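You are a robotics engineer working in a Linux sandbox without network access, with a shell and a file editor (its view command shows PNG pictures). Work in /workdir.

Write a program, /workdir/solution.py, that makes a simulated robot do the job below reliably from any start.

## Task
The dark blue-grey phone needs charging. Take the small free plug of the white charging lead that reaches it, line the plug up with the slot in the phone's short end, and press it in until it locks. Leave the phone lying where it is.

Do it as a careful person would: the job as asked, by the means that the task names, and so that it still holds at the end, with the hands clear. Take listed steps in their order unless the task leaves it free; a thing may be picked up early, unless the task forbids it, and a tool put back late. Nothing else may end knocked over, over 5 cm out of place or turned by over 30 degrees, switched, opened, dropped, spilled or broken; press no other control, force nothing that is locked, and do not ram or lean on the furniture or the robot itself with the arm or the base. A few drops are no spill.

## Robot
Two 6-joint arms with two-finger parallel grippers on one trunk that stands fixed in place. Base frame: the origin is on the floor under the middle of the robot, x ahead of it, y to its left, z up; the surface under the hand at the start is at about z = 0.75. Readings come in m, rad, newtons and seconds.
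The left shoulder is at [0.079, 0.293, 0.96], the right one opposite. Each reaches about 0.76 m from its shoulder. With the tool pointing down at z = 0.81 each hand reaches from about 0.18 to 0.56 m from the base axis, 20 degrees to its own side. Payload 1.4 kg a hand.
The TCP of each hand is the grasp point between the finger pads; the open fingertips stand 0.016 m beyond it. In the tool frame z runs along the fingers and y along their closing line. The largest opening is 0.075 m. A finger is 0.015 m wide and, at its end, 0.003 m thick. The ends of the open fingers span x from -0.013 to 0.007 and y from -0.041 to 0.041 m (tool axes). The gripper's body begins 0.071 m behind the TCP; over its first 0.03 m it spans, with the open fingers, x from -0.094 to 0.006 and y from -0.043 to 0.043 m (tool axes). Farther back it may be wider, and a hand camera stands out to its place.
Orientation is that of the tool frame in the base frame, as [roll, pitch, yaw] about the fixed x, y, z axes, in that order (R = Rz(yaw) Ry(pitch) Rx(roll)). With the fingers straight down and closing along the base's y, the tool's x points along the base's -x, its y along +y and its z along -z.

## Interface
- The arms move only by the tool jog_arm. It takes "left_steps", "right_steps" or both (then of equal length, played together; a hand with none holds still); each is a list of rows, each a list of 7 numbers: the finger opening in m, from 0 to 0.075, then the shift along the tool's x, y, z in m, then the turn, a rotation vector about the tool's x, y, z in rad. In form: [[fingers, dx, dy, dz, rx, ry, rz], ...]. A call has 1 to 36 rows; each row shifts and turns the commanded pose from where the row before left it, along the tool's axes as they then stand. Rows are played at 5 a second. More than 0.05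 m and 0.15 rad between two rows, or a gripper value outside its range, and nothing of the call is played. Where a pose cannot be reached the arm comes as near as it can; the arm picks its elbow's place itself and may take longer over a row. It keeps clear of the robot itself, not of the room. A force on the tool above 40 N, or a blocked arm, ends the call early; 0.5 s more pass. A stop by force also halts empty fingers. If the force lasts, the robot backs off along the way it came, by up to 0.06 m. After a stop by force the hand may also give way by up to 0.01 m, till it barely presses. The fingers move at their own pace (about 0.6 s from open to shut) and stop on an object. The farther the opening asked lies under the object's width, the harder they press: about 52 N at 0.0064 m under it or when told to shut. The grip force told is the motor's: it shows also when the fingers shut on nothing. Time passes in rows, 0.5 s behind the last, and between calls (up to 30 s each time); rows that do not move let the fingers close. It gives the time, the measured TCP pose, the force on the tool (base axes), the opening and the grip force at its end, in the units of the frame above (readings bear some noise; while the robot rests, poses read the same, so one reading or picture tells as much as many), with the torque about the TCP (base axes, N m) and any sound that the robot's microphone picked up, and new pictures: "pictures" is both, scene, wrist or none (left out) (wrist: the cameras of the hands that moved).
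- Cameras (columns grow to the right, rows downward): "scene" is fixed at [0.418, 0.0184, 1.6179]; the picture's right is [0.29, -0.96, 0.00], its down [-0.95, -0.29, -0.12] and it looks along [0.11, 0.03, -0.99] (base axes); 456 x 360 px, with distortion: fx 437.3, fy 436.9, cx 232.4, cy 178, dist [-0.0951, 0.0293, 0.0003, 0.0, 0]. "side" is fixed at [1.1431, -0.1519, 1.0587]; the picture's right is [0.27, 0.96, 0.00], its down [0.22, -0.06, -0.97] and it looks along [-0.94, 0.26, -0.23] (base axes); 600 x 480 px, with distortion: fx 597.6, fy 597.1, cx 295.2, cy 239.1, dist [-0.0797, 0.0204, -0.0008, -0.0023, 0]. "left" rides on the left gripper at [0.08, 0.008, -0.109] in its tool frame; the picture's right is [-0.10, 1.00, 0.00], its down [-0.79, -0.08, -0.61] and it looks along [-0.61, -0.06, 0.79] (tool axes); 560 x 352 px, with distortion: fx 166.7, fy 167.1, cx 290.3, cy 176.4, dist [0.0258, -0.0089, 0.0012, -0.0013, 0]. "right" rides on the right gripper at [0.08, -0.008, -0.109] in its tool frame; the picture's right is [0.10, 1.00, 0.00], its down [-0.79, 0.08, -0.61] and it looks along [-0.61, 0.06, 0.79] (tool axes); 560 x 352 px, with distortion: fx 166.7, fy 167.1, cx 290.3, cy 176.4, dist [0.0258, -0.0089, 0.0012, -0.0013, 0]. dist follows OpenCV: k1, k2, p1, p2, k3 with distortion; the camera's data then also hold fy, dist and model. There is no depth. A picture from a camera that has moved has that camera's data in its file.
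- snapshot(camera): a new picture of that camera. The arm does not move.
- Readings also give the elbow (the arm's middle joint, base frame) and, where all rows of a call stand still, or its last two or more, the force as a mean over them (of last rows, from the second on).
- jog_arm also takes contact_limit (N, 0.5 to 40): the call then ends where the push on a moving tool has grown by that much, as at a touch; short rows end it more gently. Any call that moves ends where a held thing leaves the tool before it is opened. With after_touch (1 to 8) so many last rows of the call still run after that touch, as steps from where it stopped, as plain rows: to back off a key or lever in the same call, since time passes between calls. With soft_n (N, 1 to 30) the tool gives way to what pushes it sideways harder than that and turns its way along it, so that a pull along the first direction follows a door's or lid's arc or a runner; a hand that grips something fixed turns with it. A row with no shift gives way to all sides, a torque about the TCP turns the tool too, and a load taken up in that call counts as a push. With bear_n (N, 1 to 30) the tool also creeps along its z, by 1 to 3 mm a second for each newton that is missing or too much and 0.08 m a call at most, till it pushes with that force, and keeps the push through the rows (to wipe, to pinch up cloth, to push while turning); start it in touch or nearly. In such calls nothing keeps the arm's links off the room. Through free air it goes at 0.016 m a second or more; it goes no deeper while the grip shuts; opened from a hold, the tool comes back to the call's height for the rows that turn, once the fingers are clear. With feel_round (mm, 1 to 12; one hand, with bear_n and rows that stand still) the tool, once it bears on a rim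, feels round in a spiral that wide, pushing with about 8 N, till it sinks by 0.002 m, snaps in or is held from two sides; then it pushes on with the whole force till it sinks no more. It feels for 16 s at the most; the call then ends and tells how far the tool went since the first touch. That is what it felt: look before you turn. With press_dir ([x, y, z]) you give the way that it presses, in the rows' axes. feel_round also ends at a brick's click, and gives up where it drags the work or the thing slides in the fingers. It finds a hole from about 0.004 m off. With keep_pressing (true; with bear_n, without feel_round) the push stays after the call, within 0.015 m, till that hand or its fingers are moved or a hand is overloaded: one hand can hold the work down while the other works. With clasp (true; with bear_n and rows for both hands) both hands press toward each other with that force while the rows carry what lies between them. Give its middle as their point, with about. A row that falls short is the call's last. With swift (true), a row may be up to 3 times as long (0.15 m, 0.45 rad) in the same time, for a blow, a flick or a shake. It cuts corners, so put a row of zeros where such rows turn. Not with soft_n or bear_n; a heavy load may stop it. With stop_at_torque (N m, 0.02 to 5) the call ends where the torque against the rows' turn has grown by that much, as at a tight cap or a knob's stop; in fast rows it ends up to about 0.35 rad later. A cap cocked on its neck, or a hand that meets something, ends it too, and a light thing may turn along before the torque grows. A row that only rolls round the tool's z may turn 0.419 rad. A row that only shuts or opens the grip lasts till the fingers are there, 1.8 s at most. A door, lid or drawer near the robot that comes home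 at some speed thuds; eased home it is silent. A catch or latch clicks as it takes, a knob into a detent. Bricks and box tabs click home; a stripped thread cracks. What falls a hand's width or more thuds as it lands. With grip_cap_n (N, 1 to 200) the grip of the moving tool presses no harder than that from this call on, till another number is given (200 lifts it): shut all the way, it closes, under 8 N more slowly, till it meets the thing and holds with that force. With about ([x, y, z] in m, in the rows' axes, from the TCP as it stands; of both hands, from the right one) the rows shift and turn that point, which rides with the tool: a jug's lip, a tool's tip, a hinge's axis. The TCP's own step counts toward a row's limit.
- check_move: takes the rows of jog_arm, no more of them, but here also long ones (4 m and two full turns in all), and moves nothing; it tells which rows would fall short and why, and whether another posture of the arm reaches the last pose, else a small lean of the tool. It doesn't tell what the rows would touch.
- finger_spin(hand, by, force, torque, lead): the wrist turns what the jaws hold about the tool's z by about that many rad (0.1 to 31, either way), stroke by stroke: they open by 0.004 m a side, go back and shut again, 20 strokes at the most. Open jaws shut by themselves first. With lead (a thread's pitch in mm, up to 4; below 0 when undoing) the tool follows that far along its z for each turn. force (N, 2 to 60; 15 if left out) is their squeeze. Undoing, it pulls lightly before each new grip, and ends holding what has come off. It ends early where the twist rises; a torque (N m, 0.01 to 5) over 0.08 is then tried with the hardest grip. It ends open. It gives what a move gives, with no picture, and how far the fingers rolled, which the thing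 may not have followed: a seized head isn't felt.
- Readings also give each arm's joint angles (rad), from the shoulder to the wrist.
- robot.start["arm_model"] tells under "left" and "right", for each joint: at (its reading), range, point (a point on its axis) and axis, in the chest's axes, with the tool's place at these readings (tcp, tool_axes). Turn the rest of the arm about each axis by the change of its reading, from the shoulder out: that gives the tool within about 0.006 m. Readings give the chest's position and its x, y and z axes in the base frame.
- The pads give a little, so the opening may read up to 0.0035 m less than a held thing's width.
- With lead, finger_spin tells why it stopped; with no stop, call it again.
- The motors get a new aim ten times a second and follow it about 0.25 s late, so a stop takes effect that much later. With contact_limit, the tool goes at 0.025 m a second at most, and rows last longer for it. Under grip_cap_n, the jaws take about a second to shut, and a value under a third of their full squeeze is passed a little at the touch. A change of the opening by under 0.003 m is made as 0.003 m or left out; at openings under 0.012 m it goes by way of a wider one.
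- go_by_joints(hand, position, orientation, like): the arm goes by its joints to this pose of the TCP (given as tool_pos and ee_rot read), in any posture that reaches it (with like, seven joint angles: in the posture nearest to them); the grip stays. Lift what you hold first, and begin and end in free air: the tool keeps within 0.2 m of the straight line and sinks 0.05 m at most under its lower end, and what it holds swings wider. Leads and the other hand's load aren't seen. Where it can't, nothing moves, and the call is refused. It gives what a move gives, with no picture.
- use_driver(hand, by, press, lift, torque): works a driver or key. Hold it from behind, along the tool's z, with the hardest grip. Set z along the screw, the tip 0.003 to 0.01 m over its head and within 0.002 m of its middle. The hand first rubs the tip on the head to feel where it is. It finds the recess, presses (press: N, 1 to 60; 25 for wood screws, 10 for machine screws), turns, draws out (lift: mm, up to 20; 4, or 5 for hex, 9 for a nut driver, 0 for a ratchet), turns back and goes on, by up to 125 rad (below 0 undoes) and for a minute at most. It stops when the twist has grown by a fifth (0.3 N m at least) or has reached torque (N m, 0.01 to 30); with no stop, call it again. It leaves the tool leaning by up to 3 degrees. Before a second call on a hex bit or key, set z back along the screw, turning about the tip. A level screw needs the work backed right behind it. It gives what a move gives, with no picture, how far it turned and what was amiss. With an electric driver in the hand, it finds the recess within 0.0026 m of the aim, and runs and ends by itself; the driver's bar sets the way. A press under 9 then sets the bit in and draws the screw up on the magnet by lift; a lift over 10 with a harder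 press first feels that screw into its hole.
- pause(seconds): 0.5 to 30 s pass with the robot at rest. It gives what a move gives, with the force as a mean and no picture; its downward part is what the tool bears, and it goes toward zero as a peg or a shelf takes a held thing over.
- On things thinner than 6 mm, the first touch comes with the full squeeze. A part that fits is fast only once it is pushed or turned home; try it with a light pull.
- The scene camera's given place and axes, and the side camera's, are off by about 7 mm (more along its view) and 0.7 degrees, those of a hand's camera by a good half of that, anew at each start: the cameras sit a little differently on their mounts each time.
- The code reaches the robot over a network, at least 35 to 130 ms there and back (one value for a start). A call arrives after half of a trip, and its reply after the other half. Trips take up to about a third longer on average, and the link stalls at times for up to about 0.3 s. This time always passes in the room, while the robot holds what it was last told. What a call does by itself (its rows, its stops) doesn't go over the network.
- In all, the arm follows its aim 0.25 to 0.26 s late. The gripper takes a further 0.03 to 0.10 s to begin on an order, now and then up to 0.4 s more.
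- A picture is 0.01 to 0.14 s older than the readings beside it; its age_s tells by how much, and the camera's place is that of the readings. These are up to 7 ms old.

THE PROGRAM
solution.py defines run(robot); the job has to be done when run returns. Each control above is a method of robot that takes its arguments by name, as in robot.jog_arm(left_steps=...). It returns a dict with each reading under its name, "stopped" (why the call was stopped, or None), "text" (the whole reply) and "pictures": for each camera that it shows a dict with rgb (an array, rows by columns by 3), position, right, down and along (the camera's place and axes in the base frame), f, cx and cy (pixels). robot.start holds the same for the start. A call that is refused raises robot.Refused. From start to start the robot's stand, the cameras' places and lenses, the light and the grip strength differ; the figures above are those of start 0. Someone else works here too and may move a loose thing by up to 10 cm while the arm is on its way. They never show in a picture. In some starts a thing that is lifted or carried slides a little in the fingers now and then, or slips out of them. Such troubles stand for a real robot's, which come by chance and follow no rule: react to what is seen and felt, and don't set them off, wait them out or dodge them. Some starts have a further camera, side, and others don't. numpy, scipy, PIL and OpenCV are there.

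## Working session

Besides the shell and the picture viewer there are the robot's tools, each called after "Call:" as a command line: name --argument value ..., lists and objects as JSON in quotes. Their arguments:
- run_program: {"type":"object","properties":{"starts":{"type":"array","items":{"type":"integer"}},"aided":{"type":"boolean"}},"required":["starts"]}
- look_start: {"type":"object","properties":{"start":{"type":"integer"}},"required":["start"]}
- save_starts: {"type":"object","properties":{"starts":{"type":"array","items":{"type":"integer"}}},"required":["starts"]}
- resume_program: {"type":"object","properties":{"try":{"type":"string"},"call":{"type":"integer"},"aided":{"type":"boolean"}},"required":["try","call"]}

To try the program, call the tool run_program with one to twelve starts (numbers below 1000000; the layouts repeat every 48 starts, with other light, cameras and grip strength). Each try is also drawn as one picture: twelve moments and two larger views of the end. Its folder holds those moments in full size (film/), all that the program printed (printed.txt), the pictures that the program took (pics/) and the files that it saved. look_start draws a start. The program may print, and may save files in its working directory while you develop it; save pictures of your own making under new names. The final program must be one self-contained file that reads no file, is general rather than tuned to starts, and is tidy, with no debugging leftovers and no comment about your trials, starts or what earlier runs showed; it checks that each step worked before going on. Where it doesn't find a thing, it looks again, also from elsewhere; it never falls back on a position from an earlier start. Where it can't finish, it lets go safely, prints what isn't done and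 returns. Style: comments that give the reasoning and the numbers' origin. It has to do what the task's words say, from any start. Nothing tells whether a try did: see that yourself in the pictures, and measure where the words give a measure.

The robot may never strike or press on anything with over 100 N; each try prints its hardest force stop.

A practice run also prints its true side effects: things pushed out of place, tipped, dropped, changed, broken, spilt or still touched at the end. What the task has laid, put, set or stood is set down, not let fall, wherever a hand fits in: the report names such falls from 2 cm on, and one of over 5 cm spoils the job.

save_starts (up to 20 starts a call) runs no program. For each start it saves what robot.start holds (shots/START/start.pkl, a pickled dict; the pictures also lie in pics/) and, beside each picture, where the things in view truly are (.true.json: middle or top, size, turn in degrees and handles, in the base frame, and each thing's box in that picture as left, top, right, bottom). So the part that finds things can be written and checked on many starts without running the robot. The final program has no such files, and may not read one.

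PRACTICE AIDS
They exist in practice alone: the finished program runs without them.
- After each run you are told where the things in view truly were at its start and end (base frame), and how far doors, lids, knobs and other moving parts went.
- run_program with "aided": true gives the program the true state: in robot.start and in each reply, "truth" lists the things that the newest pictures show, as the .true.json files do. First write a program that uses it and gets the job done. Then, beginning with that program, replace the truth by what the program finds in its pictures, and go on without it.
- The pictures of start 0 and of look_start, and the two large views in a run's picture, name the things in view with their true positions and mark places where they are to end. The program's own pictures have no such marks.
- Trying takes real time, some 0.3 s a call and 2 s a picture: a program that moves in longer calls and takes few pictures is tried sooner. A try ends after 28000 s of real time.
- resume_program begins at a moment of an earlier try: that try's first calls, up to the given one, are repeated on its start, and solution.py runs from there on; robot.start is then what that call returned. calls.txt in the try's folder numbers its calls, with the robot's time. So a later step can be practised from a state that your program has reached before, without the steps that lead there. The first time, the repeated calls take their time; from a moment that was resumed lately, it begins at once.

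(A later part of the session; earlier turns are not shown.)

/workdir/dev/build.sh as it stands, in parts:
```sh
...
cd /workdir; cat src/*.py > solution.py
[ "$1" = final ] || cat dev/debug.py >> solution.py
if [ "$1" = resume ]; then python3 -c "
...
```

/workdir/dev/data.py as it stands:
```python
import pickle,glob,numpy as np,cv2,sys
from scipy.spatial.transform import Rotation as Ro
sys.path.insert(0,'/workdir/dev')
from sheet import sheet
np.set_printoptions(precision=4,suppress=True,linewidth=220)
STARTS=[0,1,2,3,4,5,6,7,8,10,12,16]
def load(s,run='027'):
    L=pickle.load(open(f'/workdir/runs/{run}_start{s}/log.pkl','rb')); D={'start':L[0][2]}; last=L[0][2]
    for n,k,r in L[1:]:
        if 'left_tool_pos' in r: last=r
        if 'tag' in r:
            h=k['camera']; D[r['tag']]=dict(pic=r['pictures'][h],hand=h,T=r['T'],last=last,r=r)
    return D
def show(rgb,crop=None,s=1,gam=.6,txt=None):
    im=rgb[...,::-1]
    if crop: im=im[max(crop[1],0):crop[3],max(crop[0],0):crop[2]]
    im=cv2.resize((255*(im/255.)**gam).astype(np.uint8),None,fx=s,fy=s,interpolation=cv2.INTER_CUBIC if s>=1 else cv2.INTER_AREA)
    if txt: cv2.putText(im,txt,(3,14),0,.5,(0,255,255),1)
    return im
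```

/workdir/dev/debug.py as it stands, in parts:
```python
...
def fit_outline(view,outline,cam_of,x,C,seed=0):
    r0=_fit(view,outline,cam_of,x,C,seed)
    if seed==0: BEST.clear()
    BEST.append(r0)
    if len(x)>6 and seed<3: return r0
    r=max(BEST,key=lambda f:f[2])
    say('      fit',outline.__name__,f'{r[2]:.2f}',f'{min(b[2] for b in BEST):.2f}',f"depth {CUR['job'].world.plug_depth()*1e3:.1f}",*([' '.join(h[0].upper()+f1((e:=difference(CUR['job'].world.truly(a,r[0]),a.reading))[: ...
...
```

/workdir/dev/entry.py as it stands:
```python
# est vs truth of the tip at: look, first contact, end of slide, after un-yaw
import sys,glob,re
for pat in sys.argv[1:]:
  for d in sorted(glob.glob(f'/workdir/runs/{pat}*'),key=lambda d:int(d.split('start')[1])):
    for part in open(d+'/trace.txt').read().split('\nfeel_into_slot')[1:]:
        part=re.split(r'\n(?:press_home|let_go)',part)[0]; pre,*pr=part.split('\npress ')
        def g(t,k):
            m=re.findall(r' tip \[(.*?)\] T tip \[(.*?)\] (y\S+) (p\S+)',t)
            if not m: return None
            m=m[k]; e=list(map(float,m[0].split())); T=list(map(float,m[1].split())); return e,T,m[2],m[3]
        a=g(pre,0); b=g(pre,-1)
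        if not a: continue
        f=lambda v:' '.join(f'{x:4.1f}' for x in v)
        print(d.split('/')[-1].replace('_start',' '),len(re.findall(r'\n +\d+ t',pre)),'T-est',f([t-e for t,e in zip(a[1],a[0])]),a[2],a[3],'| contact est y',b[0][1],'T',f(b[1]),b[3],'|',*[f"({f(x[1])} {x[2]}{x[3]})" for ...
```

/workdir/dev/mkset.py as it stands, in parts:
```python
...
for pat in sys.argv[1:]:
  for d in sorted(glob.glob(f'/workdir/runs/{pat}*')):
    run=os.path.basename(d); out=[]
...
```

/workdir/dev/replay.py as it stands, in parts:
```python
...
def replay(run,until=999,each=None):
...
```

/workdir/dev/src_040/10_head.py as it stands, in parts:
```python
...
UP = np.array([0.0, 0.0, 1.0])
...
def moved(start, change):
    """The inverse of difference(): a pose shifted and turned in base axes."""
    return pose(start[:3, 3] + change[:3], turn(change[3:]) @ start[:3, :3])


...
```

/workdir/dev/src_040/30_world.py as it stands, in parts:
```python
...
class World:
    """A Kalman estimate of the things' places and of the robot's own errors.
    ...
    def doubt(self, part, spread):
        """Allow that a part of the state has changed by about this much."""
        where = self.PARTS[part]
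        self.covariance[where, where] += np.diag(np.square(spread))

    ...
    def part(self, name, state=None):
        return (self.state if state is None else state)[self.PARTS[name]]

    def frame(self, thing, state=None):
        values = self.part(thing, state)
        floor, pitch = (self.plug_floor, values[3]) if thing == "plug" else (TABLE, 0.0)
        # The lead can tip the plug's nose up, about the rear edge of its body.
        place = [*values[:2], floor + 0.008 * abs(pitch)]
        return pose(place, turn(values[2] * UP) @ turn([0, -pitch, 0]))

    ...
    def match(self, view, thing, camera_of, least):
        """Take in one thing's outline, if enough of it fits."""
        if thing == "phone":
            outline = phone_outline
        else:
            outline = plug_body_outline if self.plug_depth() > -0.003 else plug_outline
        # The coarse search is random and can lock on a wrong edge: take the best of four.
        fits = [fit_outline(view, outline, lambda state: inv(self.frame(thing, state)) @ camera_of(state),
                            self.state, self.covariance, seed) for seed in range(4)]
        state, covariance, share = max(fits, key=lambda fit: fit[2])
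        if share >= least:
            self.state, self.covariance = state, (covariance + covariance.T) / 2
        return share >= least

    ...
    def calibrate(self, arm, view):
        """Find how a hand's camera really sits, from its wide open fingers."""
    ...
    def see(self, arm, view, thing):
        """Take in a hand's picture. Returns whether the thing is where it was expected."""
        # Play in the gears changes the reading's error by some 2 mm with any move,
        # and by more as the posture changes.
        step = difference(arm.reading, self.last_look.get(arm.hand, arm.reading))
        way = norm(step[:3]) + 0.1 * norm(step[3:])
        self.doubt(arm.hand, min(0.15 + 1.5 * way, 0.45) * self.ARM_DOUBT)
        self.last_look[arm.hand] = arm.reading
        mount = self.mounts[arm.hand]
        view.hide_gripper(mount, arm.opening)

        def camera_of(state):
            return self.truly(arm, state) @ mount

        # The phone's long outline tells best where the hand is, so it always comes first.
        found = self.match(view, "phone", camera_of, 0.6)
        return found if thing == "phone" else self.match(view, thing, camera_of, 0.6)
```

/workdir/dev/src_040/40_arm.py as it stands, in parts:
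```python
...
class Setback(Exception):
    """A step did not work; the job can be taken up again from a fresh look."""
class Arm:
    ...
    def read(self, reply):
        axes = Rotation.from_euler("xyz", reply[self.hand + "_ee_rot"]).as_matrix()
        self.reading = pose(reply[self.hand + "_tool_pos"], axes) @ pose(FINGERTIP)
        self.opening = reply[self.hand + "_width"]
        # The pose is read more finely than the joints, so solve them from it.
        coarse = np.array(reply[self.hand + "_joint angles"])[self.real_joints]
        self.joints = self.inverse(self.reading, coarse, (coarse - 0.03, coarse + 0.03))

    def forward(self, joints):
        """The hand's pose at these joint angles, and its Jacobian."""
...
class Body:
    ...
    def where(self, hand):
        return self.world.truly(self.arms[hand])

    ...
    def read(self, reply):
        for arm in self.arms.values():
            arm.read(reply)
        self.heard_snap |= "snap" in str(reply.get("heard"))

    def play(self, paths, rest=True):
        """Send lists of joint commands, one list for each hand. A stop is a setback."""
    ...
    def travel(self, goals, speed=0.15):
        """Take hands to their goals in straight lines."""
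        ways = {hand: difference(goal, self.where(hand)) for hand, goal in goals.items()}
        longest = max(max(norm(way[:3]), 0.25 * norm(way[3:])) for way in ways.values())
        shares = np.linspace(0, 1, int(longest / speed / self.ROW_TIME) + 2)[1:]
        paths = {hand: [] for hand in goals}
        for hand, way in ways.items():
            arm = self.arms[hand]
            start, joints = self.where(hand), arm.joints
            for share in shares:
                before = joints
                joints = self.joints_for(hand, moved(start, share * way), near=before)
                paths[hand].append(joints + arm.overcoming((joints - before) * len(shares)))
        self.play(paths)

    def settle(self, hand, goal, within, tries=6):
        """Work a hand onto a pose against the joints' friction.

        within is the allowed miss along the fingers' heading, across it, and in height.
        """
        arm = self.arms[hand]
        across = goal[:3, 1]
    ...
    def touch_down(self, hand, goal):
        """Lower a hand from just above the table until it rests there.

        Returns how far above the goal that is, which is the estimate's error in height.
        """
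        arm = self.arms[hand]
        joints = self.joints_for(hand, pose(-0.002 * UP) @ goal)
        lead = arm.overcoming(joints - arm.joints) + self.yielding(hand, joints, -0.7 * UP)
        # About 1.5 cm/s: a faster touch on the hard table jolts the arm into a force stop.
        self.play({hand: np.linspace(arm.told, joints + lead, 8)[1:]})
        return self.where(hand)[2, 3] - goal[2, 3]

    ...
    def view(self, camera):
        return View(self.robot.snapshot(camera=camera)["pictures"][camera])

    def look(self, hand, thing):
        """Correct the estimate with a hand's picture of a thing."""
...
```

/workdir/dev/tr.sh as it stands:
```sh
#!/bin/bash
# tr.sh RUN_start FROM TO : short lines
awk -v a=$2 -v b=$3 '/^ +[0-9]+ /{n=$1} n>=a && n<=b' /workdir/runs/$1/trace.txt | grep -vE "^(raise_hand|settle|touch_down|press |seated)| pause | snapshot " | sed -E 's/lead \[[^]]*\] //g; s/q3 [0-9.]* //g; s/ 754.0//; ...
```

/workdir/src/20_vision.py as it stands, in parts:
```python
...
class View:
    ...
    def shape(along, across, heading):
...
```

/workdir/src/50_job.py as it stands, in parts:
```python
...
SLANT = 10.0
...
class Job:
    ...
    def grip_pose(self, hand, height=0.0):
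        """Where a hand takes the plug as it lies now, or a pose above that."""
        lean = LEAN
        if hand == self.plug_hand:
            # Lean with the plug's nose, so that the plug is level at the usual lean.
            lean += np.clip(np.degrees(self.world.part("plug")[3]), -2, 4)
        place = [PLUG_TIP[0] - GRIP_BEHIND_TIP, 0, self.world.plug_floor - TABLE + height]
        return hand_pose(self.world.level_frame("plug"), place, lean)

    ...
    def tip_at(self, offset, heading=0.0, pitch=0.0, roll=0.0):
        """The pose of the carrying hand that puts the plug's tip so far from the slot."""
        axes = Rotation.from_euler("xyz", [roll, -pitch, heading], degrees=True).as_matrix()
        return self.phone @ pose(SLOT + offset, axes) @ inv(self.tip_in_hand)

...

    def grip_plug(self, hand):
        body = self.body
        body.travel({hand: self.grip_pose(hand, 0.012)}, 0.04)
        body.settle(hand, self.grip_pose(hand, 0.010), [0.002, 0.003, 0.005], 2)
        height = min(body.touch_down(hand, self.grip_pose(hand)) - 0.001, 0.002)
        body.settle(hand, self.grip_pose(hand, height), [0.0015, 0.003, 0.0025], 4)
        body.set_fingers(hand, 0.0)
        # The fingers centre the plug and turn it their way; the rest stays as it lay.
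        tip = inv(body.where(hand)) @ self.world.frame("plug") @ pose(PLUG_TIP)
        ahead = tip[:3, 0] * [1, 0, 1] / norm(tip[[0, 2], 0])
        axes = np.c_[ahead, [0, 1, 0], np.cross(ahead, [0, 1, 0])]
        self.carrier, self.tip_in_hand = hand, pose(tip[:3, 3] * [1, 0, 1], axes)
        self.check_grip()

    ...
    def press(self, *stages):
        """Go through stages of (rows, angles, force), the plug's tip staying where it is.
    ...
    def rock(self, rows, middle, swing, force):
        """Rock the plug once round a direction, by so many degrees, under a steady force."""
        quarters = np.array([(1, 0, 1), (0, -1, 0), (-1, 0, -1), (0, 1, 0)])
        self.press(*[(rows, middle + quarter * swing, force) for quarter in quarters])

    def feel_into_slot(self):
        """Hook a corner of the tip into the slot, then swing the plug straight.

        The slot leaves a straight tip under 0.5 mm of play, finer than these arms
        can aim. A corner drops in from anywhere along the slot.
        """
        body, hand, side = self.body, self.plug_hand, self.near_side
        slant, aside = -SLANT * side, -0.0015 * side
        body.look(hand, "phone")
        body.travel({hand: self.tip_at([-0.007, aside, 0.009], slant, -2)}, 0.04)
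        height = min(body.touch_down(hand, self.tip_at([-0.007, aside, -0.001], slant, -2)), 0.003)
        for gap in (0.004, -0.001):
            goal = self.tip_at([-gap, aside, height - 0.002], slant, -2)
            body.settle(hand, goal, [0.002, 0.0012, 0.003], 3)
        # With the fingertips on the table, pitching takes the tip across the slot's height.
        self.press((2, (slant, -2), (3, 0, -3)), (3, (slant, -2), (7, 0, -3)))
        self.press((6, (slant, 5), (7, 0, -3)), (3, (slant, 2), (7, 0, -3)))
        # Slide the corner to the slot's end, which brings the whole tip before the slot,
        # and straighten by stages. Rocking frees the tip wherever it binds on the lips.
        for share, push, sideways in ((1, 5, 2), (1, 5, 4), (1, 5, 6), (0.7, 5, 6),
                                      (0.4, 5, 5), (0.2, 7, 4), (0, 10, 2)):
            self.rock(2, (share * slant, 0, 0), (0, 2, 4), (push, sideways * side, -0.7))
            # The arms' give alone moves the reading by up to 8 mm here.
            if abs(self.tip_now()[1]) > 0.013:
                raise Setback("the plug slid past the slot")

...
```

View /workdir/view/a.png

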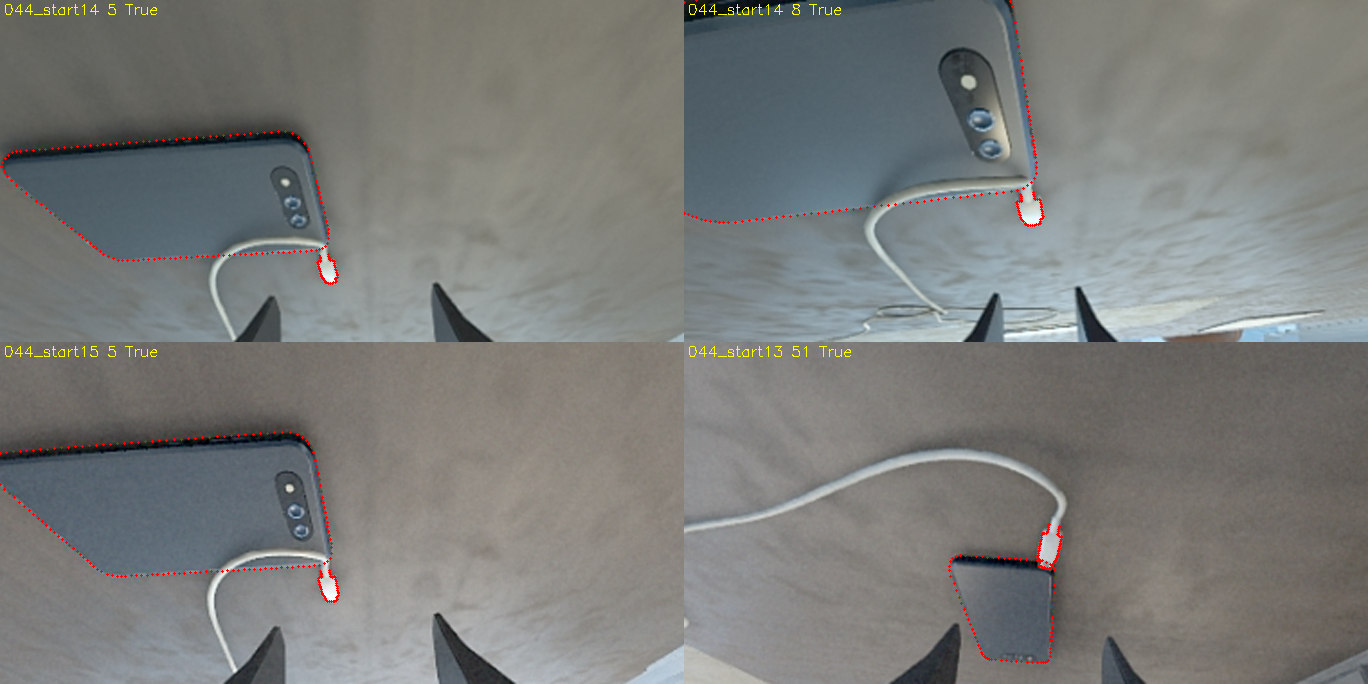

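```bash
cd /workdir; python3 - <<'E'
p='src/30_world.py'; s=open(p).read()
a=s.index("        # The coarse search is random and can lock"); b=s.index("        state, covariance, share = max(")
s=s[:a]+'''
        def seen_from(state):
            return inv(self.frame(thing, state)) @ camera_of(state)

        # The coarse search is random and can lock on a wrong edge: take the best of six.
        fits = [fit_outline(view, outline, seen_from, self.state, self.covariance, seed)
                for seed in range(6)]
'''+s[b:]
open(p,'w').write(s)
p='dev/debug.py'; s=open(p).read(); s=s.replace("seed<3","seed<5"); open(p,'w').write(s)
E
cat > dev/v7.py <<'E'
import replay as Rp, sys, glob, os, numpy as np, collections
S=collections.defaultdict(list); f0=Rp.fit_outline; cur=[]
def f(view,outline,cam,x,C,seed=0):
    r=f0(view,outline,cam,x,C,seed)
    if seed==0: cur.clear()
    cur.append(r[2])
    if seed==5 or len(x)==6: S[outline.__name__+('_scene' if view.rgb.shape[1]==456 else '')].append((round(float(max(cur)),2),run[1:].replace('_start','_')))
    return r
Rp.fit_outline=f
for pat in sys.argv[1:]:
    for d in sorted(glob.glob(f'/workdir/runs/{pat}*')):
        run=os.path.basename(d); Rp.replay(run,999,lambda w,a,v,c,t,ok,T: ok or print(run,c,t,'FAIL'))
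for k,v in S.items(): print(k,len(v),sorted(v)[:4],sorted(v)[len(v)//2][0])
E
export OMP_NUM_THREADS=1 OPENBLAS_NUM_THREADS=1; time (python3 dev/v7.py 044 034 > /tmp/a.txt & python3 dev/v7.py 038 029 > /tmp/b.txt; wait); cat /tmp/a.txt /tmp/b.txt
```

```text
phone_outline_scene 36 [(0.67, '44_46'), (0.72, '44_17'), (0.74, '44_17'), (0.74, '44_46')] 0.81
plug_outline_scene 23 [(0.78, '44_46'), (0.8, '44_17'), (0.82, '34_7'), (0.82, '34_8')] 0.88
finger_outline 22 [(0.92, '34_6'), (0.95, '44_13'), (0.96, '34_8'), (0.96, '44_17')] 0.98
phone_outline 101 [(0.68, '34_7'), (0.71, '44_13'), (0.74, '44_17'), (0.77, '34_8')] 0.88
plug_outline 45 [(0.75, '44_13'), (0.77, '44_13'), (0.77, '44_17'), (0.77, '44_41')] 0.86
plug_body_outline_scene 13 [(0.81, '34_8'), (0.89, '34_7'), (0.89, '34_8'), (0.89, '44_41')] 0.92
plug_body_outline 9 [(0.66, '34_7'), (0.71, '34_7'), (0.76, '34_8'), (0.76, '34_8')] 0.77
phone_outline_scene 32 [(0.71, '29_3'), (0.75, '29_8'), (0.76, '38_11'), (0.76, '38_8')] 0.83
plug_outline_scene 21 [(0.82, '29_5'), (0.82, '38_5'), (0.83, '29_8'), (0.83, '38_0')] 0.88
finger_outline 27 [(0.92, '29_0'), (0.92, '29_6'), (0.94, '38_11'), (0.95, '29_1')] 0.97
phone_outline 111 [(0.73, '38_5'), (0.73, '38_5'), (0.74, '29_6'), (0.74, '38_5')] 0.89
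plug_outline 41 [(0.62, '29_3'), (0.67, '29_8'), (0.7, '29_3'), (0.74, '29_7')] 0.86
plug_body_outline_scene 11 [(0.83, '38_5'), (0.87, '38_5'), (0.89, '38_7'), (0.9, '38_11')] 0.9
plug_body_outline 18 [(0.7, '38_5'), (0.73, '38_5'), (0.73, '38_5'), (0.74, '38_5')] 0.79
real	2m2.188s
user	3m54.119s
sys	0m7.044s
```

```bash
cd /workdir; cat > dev/pitch.py <<'E'
import sys,glob,re
for pat in sys.argv[1:]:
  for d in sorted(glob.glob(f'/workdir/runs/{pat}*'),key=lambda d:int(d.split('start')[1])):
    txt=open(d+'/trace.txt').read()
    for m in re.finditer('\nfeel_into_slot',txt):
        pre=txt[:m.start()]; post=txt[m.start():]; i=pre.rfind('\ngrip_plug'); est=re.findall(r'plug \[.*?\]\[\S+ (\S+)\]',pre[:i])[-1]
        rows=lambda t:[(float(a),float(z),int(p),q) for a,q,z,p in re.findall(r' r\d+ \[.*?\] l([\d.]+) .*?q3 (\S+).*?T tip \[\S+ \S+ (\S+)\] y\S+ p(\S+)',t)]
        g=rows(pre[i:].split('\ncarry_plug')[0]); c=rows(pre[i:].split('\ncarry_plug')[1].split('\nhold_phone')[0]); e=rows(post.split('\npress ')[0])
        first='lay_plug' not in pre and 'feel_into' not in pre
        print(d.split('/')[-1].replace('_start',' '),'first' if first else '     ',f'est {est:>4} true {g[0][2]:2} gripped {g[-1][2]:2} lean {g[-1][0]} | p-lean: grip {g[-1][2]-g[-1][0]+44:4.1f} carry {c[-1][2]-c[-1][0]+44:4.1f} slot {e[0][2]-e[0][0]+44:4.1f} {e[-1][2]-e[-1][0]+44:4.1f} | contact z {e[-1][1]} p {e[-1][2]} q3 {e[-1][3]}')
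E
python3 dev/pitch.py 034 038 044
```

```text
034 6 first est -0.9 true  0 gripped  2 lean 43.1 | p-lean: grip  2.9 carry  3.3 slot  2.1  2.2 | contact z -0.2 p 0 q3 1.33
034 7       est  4.0 true  4 gripped  3 lean 48.7 | p-lean: grip -1.7 carry -1.5 slot -1.4 -1.8 | contact z -0.1 p -3 q3 0.90
034 8 first est -1.1 true  0 gripped  1 lean 43.6 | p-lean: grip  1.4 carry  1.9 slot  0.6  0.4 | contact z -0.5 p -1 q3 1.59
034 8       est  5.4 true  6 gripped  3 lean 48.5 | p-lean: grip -1.5 carry -2.0 slot -0.9 -1.2 | contact z -1.4 p -4 q3 1.55
038 0       est  5.4 true  4 gripped  4 lean 48.6 | p-lean: grip -0.6 carry -0.8 slot -0.9 -0.4 | contact z -1.1 p -3 q3 0.78
038 2       est  5.3 true  5 gripped  5 lean 48.3 | p-lean: grip  0.7 carry  1.2 slot  0.0 -0.1 | contact z -1.1 p -3 q3 0.84
038 5       est  3.8 true  4 gripped  4 lean 47.7 | p-lean: grip  0.3 carry -0.7 slot -0.2 -0.2 | contact z -1.8 p -2 q3 0.83
038 7       est  3.5 true  4 gripped  4 lean 47.5 | p-lean: grip  0.5 carry  0.4 slot  1.1  1.0 | contact z -1.5 p -1 q3 0.91
038 8 first est -1.3 true  0 gripped  1 lean 42.5 | p-lean: grip  2.5 carry  3.4 slot  1.6  2.3 | contact z -0.2 p 0 q3 1.57
038 8       est  3.4 true  3 gripped  2 lean 47.7 | p-lean: grip -1.7 carry -1.3 slot -0.8 -0.3 | contact z -1.8 p -2 q3 1.55
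038 11 first est -1.5 true  0 gripped  1 lean 42.1 | p-lean: grip  2.9 carry  3.8 slot  2.5  2.4 | contact z -1.2 p 0 q3 1.50
044 13 first est -1.9 true  0 gripped  2 lean 42.7 | p-lean: grip  3.3 carry  3.8 slot  3.5  3.2 | contact z 0.4 p 2 q3 1.78
044 13       est  4.9 true  6 gripped  6 lean 48.2 | p-lean: grip  1.8 carry  2.0 slot  2.0  1.7 | contact z -0.5 p -1 q3 1.72
044 14       est  4.7 true  4 gripped  3 lean 48.3 | p-lean: grip -1.3 carry -1.5 slot -0.7 -0.6 | contact z -1.1 p -3 q3 1.35
044 15       est  3.5 true  4 gripped  4 lean 47.9 | p-lean: grip  0.1 carry -0.2 slot  0.1 -0.4 | contact z -0.8 p -2 q3 0.81
044 17       est  4.0 true  4 gripped  3 lean 47.7 | p-lean: grip -0.7 carry -1.5 slot -0.5 -0.8 | contact z -1.1 p -3 q3 1.25
044 17       est  6.3 true  7 gripped  7 lean 48.7 | p-lean: grip  2.3 carry  1.9 slot  2.6  2.6 | contact z -0.5 p -1 q3 1.14
044 33 first est -1.5 true  0 gripped  3 lean 42.8 | p-lean: grip  4.2 carry  3.9 slot  2.8  2.8 | contact z 0.1 p 1 q3 1.41
044 35       est  6.0 true  5 gripped  5 lean 48.0 | p-lean: grip  1.0 carry  1.4 slot  0.1  0.8 | contact z -1.1 p -3 q3 1.38
044 41 first est -1.7 true  0 gripped  0 lean 43.8 | p-lean: grip  0.2 carry  1.3 slot -0.3  0.3 | contact z -1.2 p 0 q3 1.39
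044 46       est  5.0 true  4 gripped  4 lean 48.4 | p-lean: grip -0.4 carry -1.2 slot -0.2 -0.6 | contact z -1.1 p -3 q3 1.43
```

```bash
cd /workdir; python3 dev/entry.py 044 | cut -c1-100; dev/tr.sh 044_start17 50 63 200 | sed -E 's/ L F\[[^]]*\]//; s/ w10.8//; s/ ph .*//'
```

```text
044 13 8 T-est  1.5 -3.2  0.6 y-11 p2 | contact est y -4.5 T -1.8 -8.1  0.4 p2 | (-0.9 -7.8  2.8 y-1
044 13 7 T-est -0.4 -3.5 -0.7 y-9 p-1 | contact est y -3.4 T -1.0 -6.0 -0.5 p-1 | ( 0.1 -5.7  1.0 y-
044 14 6 T-est -2.4 -0.9 -0.8 y-11 p-3 | contact est y -1.4 T -1.8 -3.1 -1.1 p-3 | ( 0.2 -2.1  0.4 y
044 15 7 T-est -2.6 -0.7  0.2 y-11 p-2 | contact est y -1.5 T -0.9 -3.0 -0.8 p-2 | ( 0.1 -3.0  0.7 y
044 17 6 T-est -4.7  0.0 -1.2 y-11 p-3 | contact est y -2.6 T -8.9 -2.7 -1.1 p-3 | (-0.7  1.4  0.4 y
044 17 6 T-est -2.9 -0.4 -1.8 y-11 p-1 | contact est y -1.7 T -0.8 -2.0 -0.5 p-1 | ( 0.2 -1.3  1.0 y
044 33 8 T-est  4.2 -2.6  0.7 y-9 p1 | contact est y -3.7 T -0.8 -7.1  0.1 p1 | (-0.8 -6.8  3.5 y-10
044 35 7 T-est -4.8 -0.7 -1.0 y-10 p-4 | contact est y -3.8 T -1.8 -4.3 -1.1 p-3 | ( 0.2 -3.3  0.1 y
044 41 8 T-est  0.8 -2.7 -1.9 y-10 p-1 | contact est y -4.5 T -1.9 -6.6 -1.2 p0 | ( 0.2 -6.9  0.7 y-
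044 46 8 T-est -3.9 -2.4 -0.3 y-10 p-3 | contact est y -4.4 T -0.8 -5.9 -1.1 p-3 | (-0.9 -4.6  0.4 y
   50 t76 l4 [54.4 1.6 9.6] l43.7 r-0.3 h-179.8 d7 F[8.2 -0.9 -0.9] w74.8 tip [-24.9 -1.2 32.8] T tip [-24.7 -1.6 32.2] y-9 p-2
   51 t79 l10 [53.9 -1.1 2.2] l43.9 r0.1 h-179.9 d13 F[-7.7 2.2 2.3] w74.8 tip [-24.9 -1.3 32.8] T tip [-24.8 -1.9 32.2] y-10 p-2
   52 t81 l7 [54.0 -1.2 2.0] l44.2 r0.2 h-179.7 d13 F[-5.6 0.2 3.7] w71.1 tip [-25.0 -1.4 32.7] T tip [-23.8 -0.9 32.2] y-10 p-2
   53 t83 l9 [55.8 0.7 -1.7] l43.5 r-0.3 h-179.2 d83 F[-3.3 0.1 12.1] w71.1 tip [-25.0 -1.4 32.7] T tip [-24.7 1.8 32.2] y-11 p-2
feel_into_slot
      fit phone_outline 0.94 0.91 depth -inf L[-11.8 1.7 -1.8][-0.3 2.1 1.4] R[-11.4 -11.2 -13.7][-2.8 4.2 2.0]
   56 t86 r4 [-99.8 5.1 9.5] l41.5 r0.3 h-10.0 d5 F[-5.0 -1.4 0.7] tip [-7.1 1.6 8.1] T tip [-11.8 1.6 6.9] y-11 p-3
   57 t88 r7 [-99.4 3.1 0.3] l41.5 r0.4 h-10.0 d11 F[-10.5 -2.2 3.4] tip [-6.7 -0.4 -1.2] T tip [-10.8 -0.4 -1.1] y-11 p-3
   58 t89 r1 [-97.7 1.4 0.1] l41.6 r0.1 h-10.3 d16 F[1.3 0.3 4.5] tip [-5.0 -2.1 -1.3] T tip [-9.8 -1.4 -2.1] y-11 p-3
   59 t90 r1 [-96.6 1.3 0.2] l41.8 r0.3 h-10.7 d17 F[3.9 -2.3 5.3] tip [-4.0 -2.5 -1.2] T tip [-9.9 -1.7 -2.1] y-12 p-3
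   60 t91 r1 [-95.8 1.5 0.0] l41.8 r0.2 h-10.8 d20 F[-2.7 -3.8 4.3] tip [-3.2 -2.2 -1.3] T tip [-8.9 -2.7 -2.1] y-12 p-3
   61 t92 r1 [-95.1 1.1 0.4] l41.8 r-0.4 h-10.8 d20 F[8.5 -1.8 3.6] tip [-2.5 -2.6 -1.0] T tip [-8.9 -2.7 -1.1] y-12 p-3
   62 t93 r5 [-86.2 5.5 2.1] l42.5 r0.3 h-9.1 d29 F[-6.3 -6.2 1.4] tip [6.4 2.3 1.0] T tip [-0.7 1.7 0.2] y-10 p-2
   63 t95 r9 [-85.1 6.2 1.2] l46.6 r0.1 h-9.9 d36 F[-0.3 -8.0 2.3] tip [7.3 2.8 1.5] T tip [-0.7 1.4 0.4] y-11 p2
```

```bash
cd /workdir; python3 - <<'E'
p='src/50_job.py'; s=open(p).read()
a=s.index("        slant, aside = -SLANT * side"); b=s.index("            self.rock(2, (share")
s=s[:a]+'''        # Aim short of the slot's middle: from there a miss is made good by the slide.
        slant, aside = -SLANT * side, -0.0025 * side

        def nose_down(gap, height):
            return self.tip_at([-gap, aside, height], slant, -4)

        body.look(hand, "phone")
        body.travel({hand: nose_down(0.008, 0.009)}, 0.04)
        height = min(body.touch_down(hand, nose_down(0.008, -0.002)), 0.003)
        # How far the plug stands out of the fingers is known to 4 mm only.
        for gap in (0.004, 0.0, -0.004):
            body.settle(hand, nose_down(gap, height - 0.003), [0.002, 0.0012, 0.003], 3)
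        self.press((2, (slant, -4), (3, 0, -3)), (3, (slant, -4), (7, 0, -3)))
        # With the fingertips on the table, nodding takes the tip across the slot's height.
        for sideways in (0, 2):
            force = (6, sideways * side, -3)
            self.press((8, (slant, 6), force), (7, (slant, -3), force))
        # Slide the corner to the slot's end, which brings the whole tip before the slot,
        # and straighten by stages. Rocking frees the tip wherever it binds on the lips.
        for share, push, sideways in ((1, 5, 3), (1, 5, 4.5), (1, 5, 6), (0.7, 5, 6),
                                      (0.4, 5, 5), (0.2, 7, 4), (0, 10, 2)):
'''+s[b:]
s=s.replace('''            lean += np.clip(np.degrees(self.world.part("plug")[3]), -2, 4)''','''            lean += min(np.degrees(self.world.part("plug")[3]), 4)''')
s=s.replace('''    def grip_plug(self, hand):
        body = self.body
''','''    def grip_plug(self, hand):
        body, plug = self.body, self.world.part("plug")
        # Whatever the pictures say, the plug's nose cannot point into the table.
        plug[3] = max(plug[3], 0)
''')
open(p,'w').write(s)
p='src/40_arm.py'; s=open(p).read()
s=s.replace('''        # About 1.5 cm/s: a faster touch on the hard table jolts the arm into a force stop.
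        self.play({hand: np.linspace(arm.told, joints + lead, 8)[1:]})''','''        # At 1 cm/s: a faster touch on the hard table jolts the arm into a force stop.
        way = norm((arm.forward(joints + lead)[0] - arm.forward(arm.told)[0])[:3, 3])
        self.play({hand: np.linspace(arm.told, joints + lead, int(way / 0.01 / self.ROW_TIME) + 3)[1:]})''')
a=s.index("        arm = self.arms[hand]\n        for _ in range(2):\n            # Hand and camera creep"); 
s=s[:a]+'''        arm = self.arms[hand]
        for again in (False, True):
            if again:
                # From higher up and turned by 8 degrees, glare falls elsewhere.
                self.world.doubt(hand, World.ARM_DOUBT)
                self.travel({hand: moved(self.where(hand), np.r_[0.02 * UP, 0.14 * UP])}, 0.06)
            # Hand and camera creep on for up to a second after the readings have come to rest.
            self.read(self.robot.pause(seconds=1.0))
            view = self.view(hand)
            if hand in self.world.mounts or self.world.calibrate(arm, view):
                if self.world.see(arm, view, thing):
                    return
        raise Setback(f"the {hand} camera does not show the {thing} where it was")
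'''
open(p,'w').write(s)
p='src/30_world.py'; s=open(p).read()
s=s.replace('''self.match(view, thing, camera_of, 0.6)''','''self.match(view, thing, camera_of, 0.5)''')
open(p,'w').write(s)
E
dev/build.sh dev
```

```text
(no output)
```

Call:
run_program --starts '[13,17,33,18,19,20,21,22,23,24,25,26]' --aided true

```text
start 13: the program ran to its end; ended at 109 s after 63 calls; force stops 0; side effects: none; picture: runs/045_start13/film.png
truly, at the start (base frame, m): phone lead plug middle [0.54, 0.08, 0.753], turned -90.0 degrees; phone middle [0.48, 0.013, 0.754], turned 180.0 degrees; storage box lid middle [0.637, 0.366, 0.827], turned to 182.3 degrees (shut 0.0, open 182.0); ink pad middle [0.484, -0.448, 0.757], turned -94.0 degrees
truly, at the end (base frame, m): phone lead plug middle [0.479, -0.07, 0.754], turned 0.0 degrees; phone middle [0.479, 0.013, 0.754], turned 180.0 degrees; ink pad middle [0.484, -0.448, 0.757], turned -94.0 degrees; storage box lid middle [0.637, 0.366, 0.827], turned to 182.3 degrees (shut 0.0, open 182.0); ink pad lid middle [0.56, -0.453, 0.753], turned to 179.5 degrees (shut 0.0, open 180.0); storage box middle [0.628, 0.511, 0.798], turned -87.0 degrees; rubber stamp middle [0.7, -0.43, 0.789], turned -82.0 degrees
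truly, parts that move: storage box lid turns from 0 (shut) to 182 (open) degrees: 182.3 at the start, 182.3 to 182.3 on the way, 182.3 at the end; ink pad lid turns from 0 (shut) to 180 (open) degrees: 179.5 at the start, 179.5 to 179.5 on the way, 179.5 at the end
Plugged in.

start 17: the program ran to its end; ended at 175 s after 99 calls; force stops 0; side effects: none; picture: runs/045_start17/film.png
truly, at the start (base frame, m): phone lead plug middle [0.64, 0.08, 0.753], turned -90.0 degrees; phone middle [0.58, 0.013, 0.754], turned 180.0 degrees
truly, at the end (base frame, m): phone lead plug middle [0.581, -0.068, 0.754], turned 0.0 degrees; phone middle [0.58, 0.015, 0.754], turned -179.0 degrees; ink pad middle [0.584, -0.448, 0.757], turned -94.0 degrees; ink pad lid middle [0.66, -0.453, 0.753], turned to 179.5 degrees (shut 0.0, open 180.0); storage box lid middle [0.737, 0.366, 0.827], turned to 182.3 degrees (shut 0.0, open 182.0)
truly, parts that move: ink pad lid turns from 0 (shut) to 180 (open) degrees: 179.5 at the start, 179.5 to 179.5 on the way, 179.5 at the end; storage box lid turns from 0 (shut) to 182 (open) degrees: 182.3 at the start, 182.3 to 182.3 on the way, 182.3 at the end
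Plugged in.

start 33: the program ran to its end; ended at 112 s after 63 calls; force stops 0; side effects: none; picture: runs/045_start33/film.png
truly, at the start (base frame, m): phone lead plug middle [0.59, 0.08, 0.753], turned -90.0 degrees; phone middle [0.53, 0.013, 0.754], turned 180.0 degrees; storage box lid middle [0.687, 0.366, 0.827], turned to 182.3 degrees (shut 0.0, open 182.0)
truly, at the end (base frame, m): phone lead plug middle [0.53, -0.068, 0.754], turned 1.0 degrees; phone middle [0.528, 0.015, 0.754], turned -179.0 degrees; ink pad middle [0.534, -0.448, 0.757], turned -94.0 degrees; ink pad lid middle [0.61, -0.453, 0.753], turned to 179.5 degrees (shut 0.0, open 180.0); storage box lid middle [0.687, 0.366, 0.827], turned to 182.3 degrees (shut 0.0, open 182.0); storage box middle [0.678, 0.511, 0.798], turned -87.0 degrees
truly, parts that move: storage box lid turns from 0 (shut) to 182 (open) degrees: 182.3 at the start, 182.3 to 182.3 on the way, 182.3 at the end; ink pad lid turns from 0 (shut) to 180 (open) degrees: 179.5 at the start, 179.5 to 179.5 on the way, 179.5 at the end
Plugged in.

start 18: the program ran to its end; ended at 112 s after 65 calls; force stops 0; side effects: none; picture: runs/045_start18/film.png
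truly, at the start (base frame, m): phone lead plug middle [0.54, 0.08, 0.753], turned -90.0 degrees; phone middle [0.48, 0.013, 0.754], turned 180.0 degrees; storage box lid middle [0.637, 0.366, 0.827], turned to 182.3 degrees (shut 0.0, open 182.0)
truly, at the end (base frame, m): phone lead plug middle [0.479, -0.068, 0.754], turned 0.0 degrees; phone middle [0.478, 0.015, 0.754], turned -180.0 degrees; ink pad middle [0.484, -0.448, 0.757], turned -94.0 degrees; storage box lid middle [0.637, 0.366, 0.827], turned to 182.3 degrees (shut 0.0, open 182.0); ink pad lid middle [0.56, -0.453, 0.753], turned to 179.5 degrees (shut 0.0, open 180.0); storage box middle [0.628, 0.511, 0.798], turned -87.0 degrees; rubber stamp middle [0.7, -0.43, 0.789], turned -82.0 degrees
truly, parts that move: storage box lid turns from 0 (shut) to 182 (open) degrees: 182.3 at the start, 182.3 to 182.3 on the way, 182.3 at the end; ink pad lid turns from 0 (shut) to 180 (open) degrees: 179.5 at the start, 179.5 to 179.5 on the way, 179.5 at the end
Plugged in.

start 19: the program ran to its end; ended at 141 s after 84 calls; force stops 0; side effects: none; picture: runs/045_start19/film.png
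truly, at the start (base frame, m): phone lead plug middle [0.59, 0.08, 0.753], turned -90.0 degrees; phone middle [0.53, 0.013, 0.754], turned 180.0 degrees; storage box lid middle [0.687, 0.366, 0.827], turned to 182.3 degrees (shut 0.0, open 182.0); ink pad middle [0.534, -0.448, 0.757], turned -94.0 degrees
truly, at the end (base frame, m): phone lead plug middle [0.53, -0.069, 0.754], turned 0.0 degrees; phone middle [0.529, 0.014, 0.754], turned -180.0 degrees; ink pad middle [0.534, -0.448, 0.757], turned -94.0 degrees; ink pad lid middle [0.61, -0.453, 0.753], turned to 179.5 degrees (shut 0.0, open 180.0); storage box lid middle [0.687, 0.366, 0.827], turned to 182.3 degrees (shut 0.0, open 182.0); storage box middle [0.678, 0.511, 0.798], turned -87.0 degrees
truly, parts that move: storage box lid turns from 0 (shut) to 182 (open) degrees: 182.3 at the start, 182.3 to 182.3 on the way, 182.3 at the end; ink pad lid turns from 0 (shut) to 180 (open) degrees: 179.5 at the start, 179.5 to 179.5 on the way, 179.5 at the end
Plugged in.

start 20: the program ran to its end; ended at 343 s after 223 calls; force stops 1, the hardest at 40 N; side effects: phone is still touched; phone lead plug is still touched; picture: runs/045_start20/film.png
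truly, at the start (base frame, m): phone lead plug middle [0.64, 0.13, 0.753], turned -90.0 degrees; phone middle [0.58, 0.063, 0.754], turned 180.0 degrees; ink pad middle [0.584, -0.398, 0.757], turned -94.0 degrees
truly, at the end (base frame, m): phone lead plug middle [0.614, -0.046, 0.761], turned -6.0 degrees; phone middle [0.587, 0.065, 0.755], turned -172.0 degrees; phone lead middle [0.879, -0.119, 0.755]; storage box lid middle [0.737, 0.416, 0.827], turned to 182.3 degrees (shut 0.0, open 182.0); ink pad middle [0.584, -0.398, 0.757], turned -94.0 degrees; ink pad lid middle [0.66, -0.403, 0.753], turned to 179.5 degrees (shut 0.0, open 180.0); rubber stamp middle [0.8, -0.38, 0.789], turned -82.0 degrees
truly, parts that move: ink pad lid turns from 0 (shut) to 180 (open) degrees: 179.5 at the start, 179.5 to 179.5 on the way, 179.5 at the end; storage box lid turns from 0 (shut) to 182 (open) degrees: 182.3 at the start, 182.3 to 182.3 on the way, 182.3 at the end
Setback: the plug slid past the slot
Setback: the plug slid past the slot
Setback: the fingers do not hold the plug by its body
Setback: the plug slid past the slot
Setback: stopped in row 4 (right hand): the force on the tool passed its limit at 40 N (the readings are from after the stop); the commanded pose is now the measured one
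Setback: refused: row 1 steps farther than a row can; nothing moved
Setback: refused: row 1 steps farther than a row can; nothing moved
Setback: refused: row 1 steps farther than a row can; nothing moved
Setback while clearing the hands: refused: row 1 steps farther than a row can; nothing moved
Setback while clearing the hands: refused: row 1 steps farther than a row can; nothing moved
Setback while clearing the hands: refused: row 1 steps farther than a row can; nothing moved
Not done: the plug is not locked in the phone (refused: row 1 steps farther than a row can; nothing moved).

start 21: the program ran to its end; ended at 122 s after 63 calls; force stops 0; side effects: none; picture: runs/045_start21/film.png
truly, at the start (base frame, m): phone lead plug middle [0.59, 0.03, 0.753], turned -90.0 degrees; phone middle [0.53, -0.037, 0.754], turned 180.0 degrees; storage box lid middle [0.687, 0.316, 0.827], turned to 182.3 degrees (shut 0.0, open 182.0)
truly, at the end (base frame, m): phone lead plug middle [0.532, -0.117, 0.754], turned 1.0 degrees; phone middle [0.529, -0.034, 0.754], turned -179.0 degrees; ink pad middle [0.534, -0.498, 0.757], turned -94.0 degrees; storage box lid middle [0.687, 0.316, 0.827], turned to 182.3 degrees (shut 0.0, open 182.0); ink pad lid middle [0.61, -0.503, 0.753], turned to 179.5 degrees (shut 0.0, open 180.0); storage box middle [0.678, 0.461, 0.798], turned -87.0 degrees
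truly, parts that move: storage box lid turns from 0 (shut) to 182 (open) degrees: 182.3 at the start, 182.3 to 182.3 on the way, 182.3 at the end; ink pad lid turns from 0 (shut) to 180 (open) degrees: 179.5 at the start, 179.5 to 179.5 on the way, 179.5 at the end
Plugged in.

start 22: the program ran to its end; ended at 159 s after 83 calls; force stops 0; side effects: none; picture: runs/045_start22/film.png
truly, at the start (base frame, m): phone lead plug middle [0.64, 0.08, 0.753], turned -90.0 degrees; phone middle [0.58, 0.013, 0.754], turned 180.0 degrees
truly, at the end (base frame, m): phone lead plug middle [0.585, -0.065, 0.754], turned 2.0 degrees; phone middle [0.581, 0.018, 0.754], turned -178.0 degrees; ink pad middle [0.584, -0.448, 0.757], turned -94.0 degrees; ink pad lid middle [0.66, -0.453, 0.753], turned to 179.5 degrees (shut 0.0, open 180.0); storage box lid middle [0.737, 0.366, 0.827], turned to 182.3 degrees (shut 0.0, open 182.0)
truly, parts that move: ink pad lid turns from 0 (shut) to 180 (open) degrees: 179.5 at the start, 179.5 to 179.5 on the way, 179.5 at the end; storage box lid turns from 0 (shut) to 182 (open) degrees: 182.3 at the start, 182.3 to 182.3 on the way, 182.3 at the end
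Plugged in.

start 23: the program ran to its end; ended at 111 s after 60 calls; force stops 0; side effects: none; picture: runs/045_start23/film.png
truly, at the start (base frame, m): phone lead plug middle [0.54, 0.08, 0.753], turned -90.0 degrees; phone middle [0.48, 0.013, 0.754], turned 180.0 degrees; ink pad middle [0.484, -0.448, 0.757], turned -94.0 degrees; ink pad lid middle [0.56, -0.453, 0.753], turned to 179.5 degrees (shut 0.0, open 180.0); storage box lid middle [0.637, 0.366, 0.827], turned to 182.3 degrees (shut 0.0, open 182.0)
truly, at the end (base frame, m): phone lead plug middle [0.479, -0.069, 0.754], turned 0.0 degrees; phone middle [0.478, 0.014, 0.754], turned -179.0 degrees; ink pad middle [0.484, -0.448, 0.757], turned -94.0 degrees; storage box lid middle [0.637, 0.366, 0.827], turned to 182.3 degrees (shut 0.0, open 182.0); ink pad lid middle [0.56, -0.453, 0.753], turned to 179.5 degrees (shut 0.0, open 180.0); storage box middle [0.628, 0.511, 0.798], turned -87.0 degrees; rubber stamp middle [0.7, -0.43, 0.789], turned -82.0 degrees
truly, parts that move: ink pad lid turns from 0 (shut) to 180 (open) degrees: 179.5 at the start, 179.5 to 179.5 on the way, 179.5 at the end; storage box lid turns from 0 (shut) to 182 (open) degrees: 182.3 at the start, 182.3 to 182.3 on the way, 182.3 at the end
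Plugged in.

start 24: the program ran to its end; ended at 119 s after 64 calls; force stops 0; side effects: none; picture: runs/045_start24/film.png
truly, at the start (base frame, m): phone lead plug middle [0.59, 0.08, 0.753], turned -90.0 degrees; phone middle [0.53, 0.013, 0.754], turned 180.0 degrees; storage box lid middle [0.687, 0.366, 0.827], turned to 182.3 degrees (shut 0.0, open 182.0)
truly, at the end (base frame, m): phone lead plug middle [0.53, -0.069, 0.754], turned 0.0 degrees; phone middle [0.529, 0.014, 0.754], turned -180.0 degrees; ink pad middle [0.534, -0.448, 0.757], turned -94.0 degrees; ink pad lid middle [0.61, -0.453, 0.753], turned to 179.5 degrees (shut 0.0, open 180.0); storage box lid middle [0.687, 0.366, 0.827], turned to 182.3 degrees (shut 0.0, open 182.0); storage box middle [0.678, 0.511, 0.798], turned -87.0 degrees
truly, parts that move: storage box lid turns from 0 (shut) to 182 (open) degrees: 182.3 at the start, 182.3 to 182.3 on the way, 182.3 at the end; ink pad lid turns from 0 (shut) to 180 (open) degrees: 179.5 at the start, 179.5 to 179.5 on the way, 179.5 at the end
Plugged in.

start 25: the program ran to its end; ended at 158 s after 83 calls; force stops 0; side effects: none; picture: runs/045_start25/film.png
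truly, at the start (base frame, m): phone lead plug middle [0.64, 0.13, 0.753], turned -90.0 degrees; phone middle [0.58, 0.063, 0.754], turned 180.0 degrees
truly, at the end (base frame, m): phone lead plug middle [0.58, -0.018, 0.754], turned 1.0 degrees; phone middle [0.578, 0.066, 0.754], turned -179.0 degrees; ink pad middle [0.584, -0.398, 0.757], turned -94.0 degrees; ink pad lid middle [0.66, -0.403, 0.753], turned to 179.5 degrees (shut 0.0, open 180.0); storage box lid middle [0.737, 0.416, 0.827], turned to 182.3 degrees (shut 0.0, open 182.0)
truly, parts that move: ink pad lid turns from 0 (shut) to 180 (open) degrees: 179.5 at the start, 179.5 to 179.5 on the way, 179.5 at the end; storage box lid turns from 0 (shut) to 182 (open) degrees: 182.3 at the start, 182.3 to 182.3 on the way, 182.3 at the end
Setback: stopped in row 16 (right hand): the arm was blocked (hand on something outside); the commanded pose is now the measured one
Plugged in.

start 26: the program ran to its end; ended at 111 s after 63 calls; force stops 0; side effects: none; picture: runs/045_start26/film.png
truly, at the start (base frame, m): phone lead plug middle [0.59, 0.03, 0.753], turned -90.0 degrees; phone middle [0.53, -0.037, 0.754], turned 180.0 degrees; storage box lid middle [0.687, 0.316, 0.827], turned to 182.3 degrees (shut 0.0, open 182.0)
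truly, at the end (base frame, m): phone lead plug middle [0.531, -0.119, 0.754], turned 1.0 degrees; phone middle [0.53, -0.036, 0.754], turned -179.0 degrees; ink pad middle [0.534, -0.498, 0.757], turned -94.0 degrees; storage box lid middle [0.687, 0.316, 0.827], turned to 182.3 degrees (shut 0.0, open 182.0); ink pad lid middle [0.61, -0.503, 0.753], turned to 179.5 degrees (shut 0.0, open 180.0); storage box middle [0.678, 0.461, 0.798], turned -87.0 degrees
truly, parts that move: storage box lid turns from 0 (shut) to 182 (open) degrees: 182.3 at the start, 182.3 to 182.3 on the way, 182.3 at the end; ink pad lid turns from 0 (shut) to 180 (open) degrees: 179.5 at the start, 179.5 to 179.5 on the way, 179.5 at the end
Plugged in.
```

```bash
cd /workdir; python3 dev/sum.py 045_start20 -p | tail -1; python3 dev/pitch.py 045_start20; python3 dev/entry.py 045_start20 | cut -c1-90; grep -n -E "^(feel_into_slot|press_home|survey|grip_plug|hold_phone|let_go)" runs/045_start20/trace.txt | tr '\n' ' ' | cut -c1-900; echo; dev/tr.sh 045_start20 205 226 260 | head -30
```

```text
      79(-0.9 0.9 -0.2 y-11 p-7) 80(-0.9 0.9 0.1 y-11 p-6) 81(-0.9 0.9 0.1 y-11 p-6) 82(-0.8 8.9 -0.8 y-11 p-2) 83(-0.8 21.9 -1.1 y-11 p-3) 132(5.2 -0.2 5.2 y-11 p-2) 133(5.2 0.7 5.2 y-13 p-2) 134(4.2 0.0 5.2 y-12 p-2) 135(4.6 8.0 5.7 y-12 p3) 136(51.3 36.0 25.2 y-7 p5) 206(49.6 -4.7 22.4 y-11 p2) 207(78.1 25.3 9.1 y-9 p1) 208(110.8 49.7 31.8 y-10 p0) 209(115.0 72.6 30.8 y-9 p0)
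045 20       est  5.6 true  5 gripped  3 lean 47.9 | p-lean: grip -0.9 carry -0.4 slot -1.2 -0.7 | contact z 4.8 p -7 q3 0.43
045 20       est  6.4 true  7 gripped  5 lean 48.3 | p-lean: grip  0.7 carry  0.1 slot  2.5  1.4 | contact z 9.9 p -3 q3 0.41
045 20       est  4.7 true  4 gripped  2 lean 47.9 | p-lean: grip -1.9 carry  1.5 slot -2.7 -1.2 | contact z 17.2 p -2 q3 0.30
045 20 9 T-est -4.2  0.3 -0.7 y-11 p-7 | contact est y -5.1 T -0.9 -2.1  4.8 p-7 | (-0.9  
045 20 11 T-est -0.5 -9.0 13.3 y-11 p-4 | contact est y -9.0 T  2.0 -2.9  9.9 p-3 | ( 5.2 
045 20 12 T-est -1.0  5.8 -1.9 y-8 p-2 | contact est y -8.5 T  7.4 -23.8 17.2 p-2 | (78.1 
2:survey 22:grip_plug left 39:let_go_of_plug 44:survey 67:grip_plug right 80:hold_phone 123:feel_into_slot 150:let_go 151:let_go_of_plug 156:let_go_of_phone 164:survey 186:grip_plug right 197:hold_phone 218:feel_into_slot 247:let_go 248:let_go_of_plug 253:let_go_of_phone 261:survey 283:grip_plug right 296:let_go 297:let_go_of_plug 305:survey 328:grip_plug right 342:hold_phone 357:feel_into_slot 388:let_go 392:let_go 393:let_go_of_plug 395:let_go 396:let_go_of_plug 398:let_go 399:let_go_of_plug 401:let_go 402:let_go_of_plug 404:let_go 405:let_go_of_plug 407:let_go 408:let_go_of_plug 

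  205 t321 r4 [-84.9 -4.4 18.7] l43.2 r-7.8 h-13.7 d9 F[-2.8 -2.8 2.6] w10.6 tip [6.4 -8.5 17.3] T tip [7.4 -23.8 17.2] y-14 p-2 ph [589.0 65.0] 8 90 z18-26/9
  206 t322 L F[1.0 3.7 11.6] r5 [-44.8 24.0 1.3] l45.7 r-2.5 h-9.7 d10 F[-0.5 -0.1 -0.2] w10.6 tip [46.5 21.0 0.7] T tip [49.6 -4.7 22.4] y-11 p2 ph [589.0 65.0] 8 90 z22-31/9
  207 t326 L F[-0.8 2.7 12.3] r15 [-6.0 19.1 44.9] l49.3 r-6.1 h-8.1 d55 F[-1.4 -3.0 7.8] w10.6 tip [85.2 17.1 45.4] T tip [78.1 25.3 9.1] y-9 p1 ph [589.0 65.0] 8 90 z10-16/9
  208 t330 L F[-3.5 3.4 11.1] r15 [22.2 57.8 33.1] l45.6 r1.5 h-9.1 d8 F[-3.9 -5.8 0.7] w10.6 tip [113.6 54.7 32.5] T tip [110.8 49.7 31.8] y-10 p0 ph [589.0 65.0] 8 90 z32-39/9
  209 t332 L F[-1.3 3.8 12.3] r8 [29.1 80.0 35.0] l46.2 r5.9 h-8.3 d28 F[-14.2 -12.6 1.6] w10.6 tip [120.4 77.0 34.5] T tip [115.0 72.6 30.8] y-9 p0 ph [589.0 65.0 755.0] 8 90 z32-39/9
let_go
  210 t335 r15 [-115.7 0.8 28.5] l45.7 r-5.2 h-13.3 d12 F[-5.0 -1.7 1.7] w10.6 tip [-24.5 -3.1 27.8] T tip [-25.3 2.0 5.5] y-14 p-1 ph [589.0 65.0] 8 90 z7-14/9
lay_plug
  211 t336 r6 [-116.4 3.6 11.1] l45.6 r-4.0 h-13.5 d13 F[-0.1 0.9 -1.4] w10.6 tip [-25.3 -0.5 10.4] T tip [-25.8 -9.1 1.5] y-14 p-1 ph [587.0 65.0 755.0] 8 90 z2-9/10 STOP 4 (right hand): the force on the tool passed its limit at 40 N (the readings are from af
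let_go
let_go_of_plug
let_go
let_go_of_plug
let_go
let_go_of_plug
let_go
let_go_of_plug
let_go
let_go_of_plug
let_go
let_go_of_plug
```

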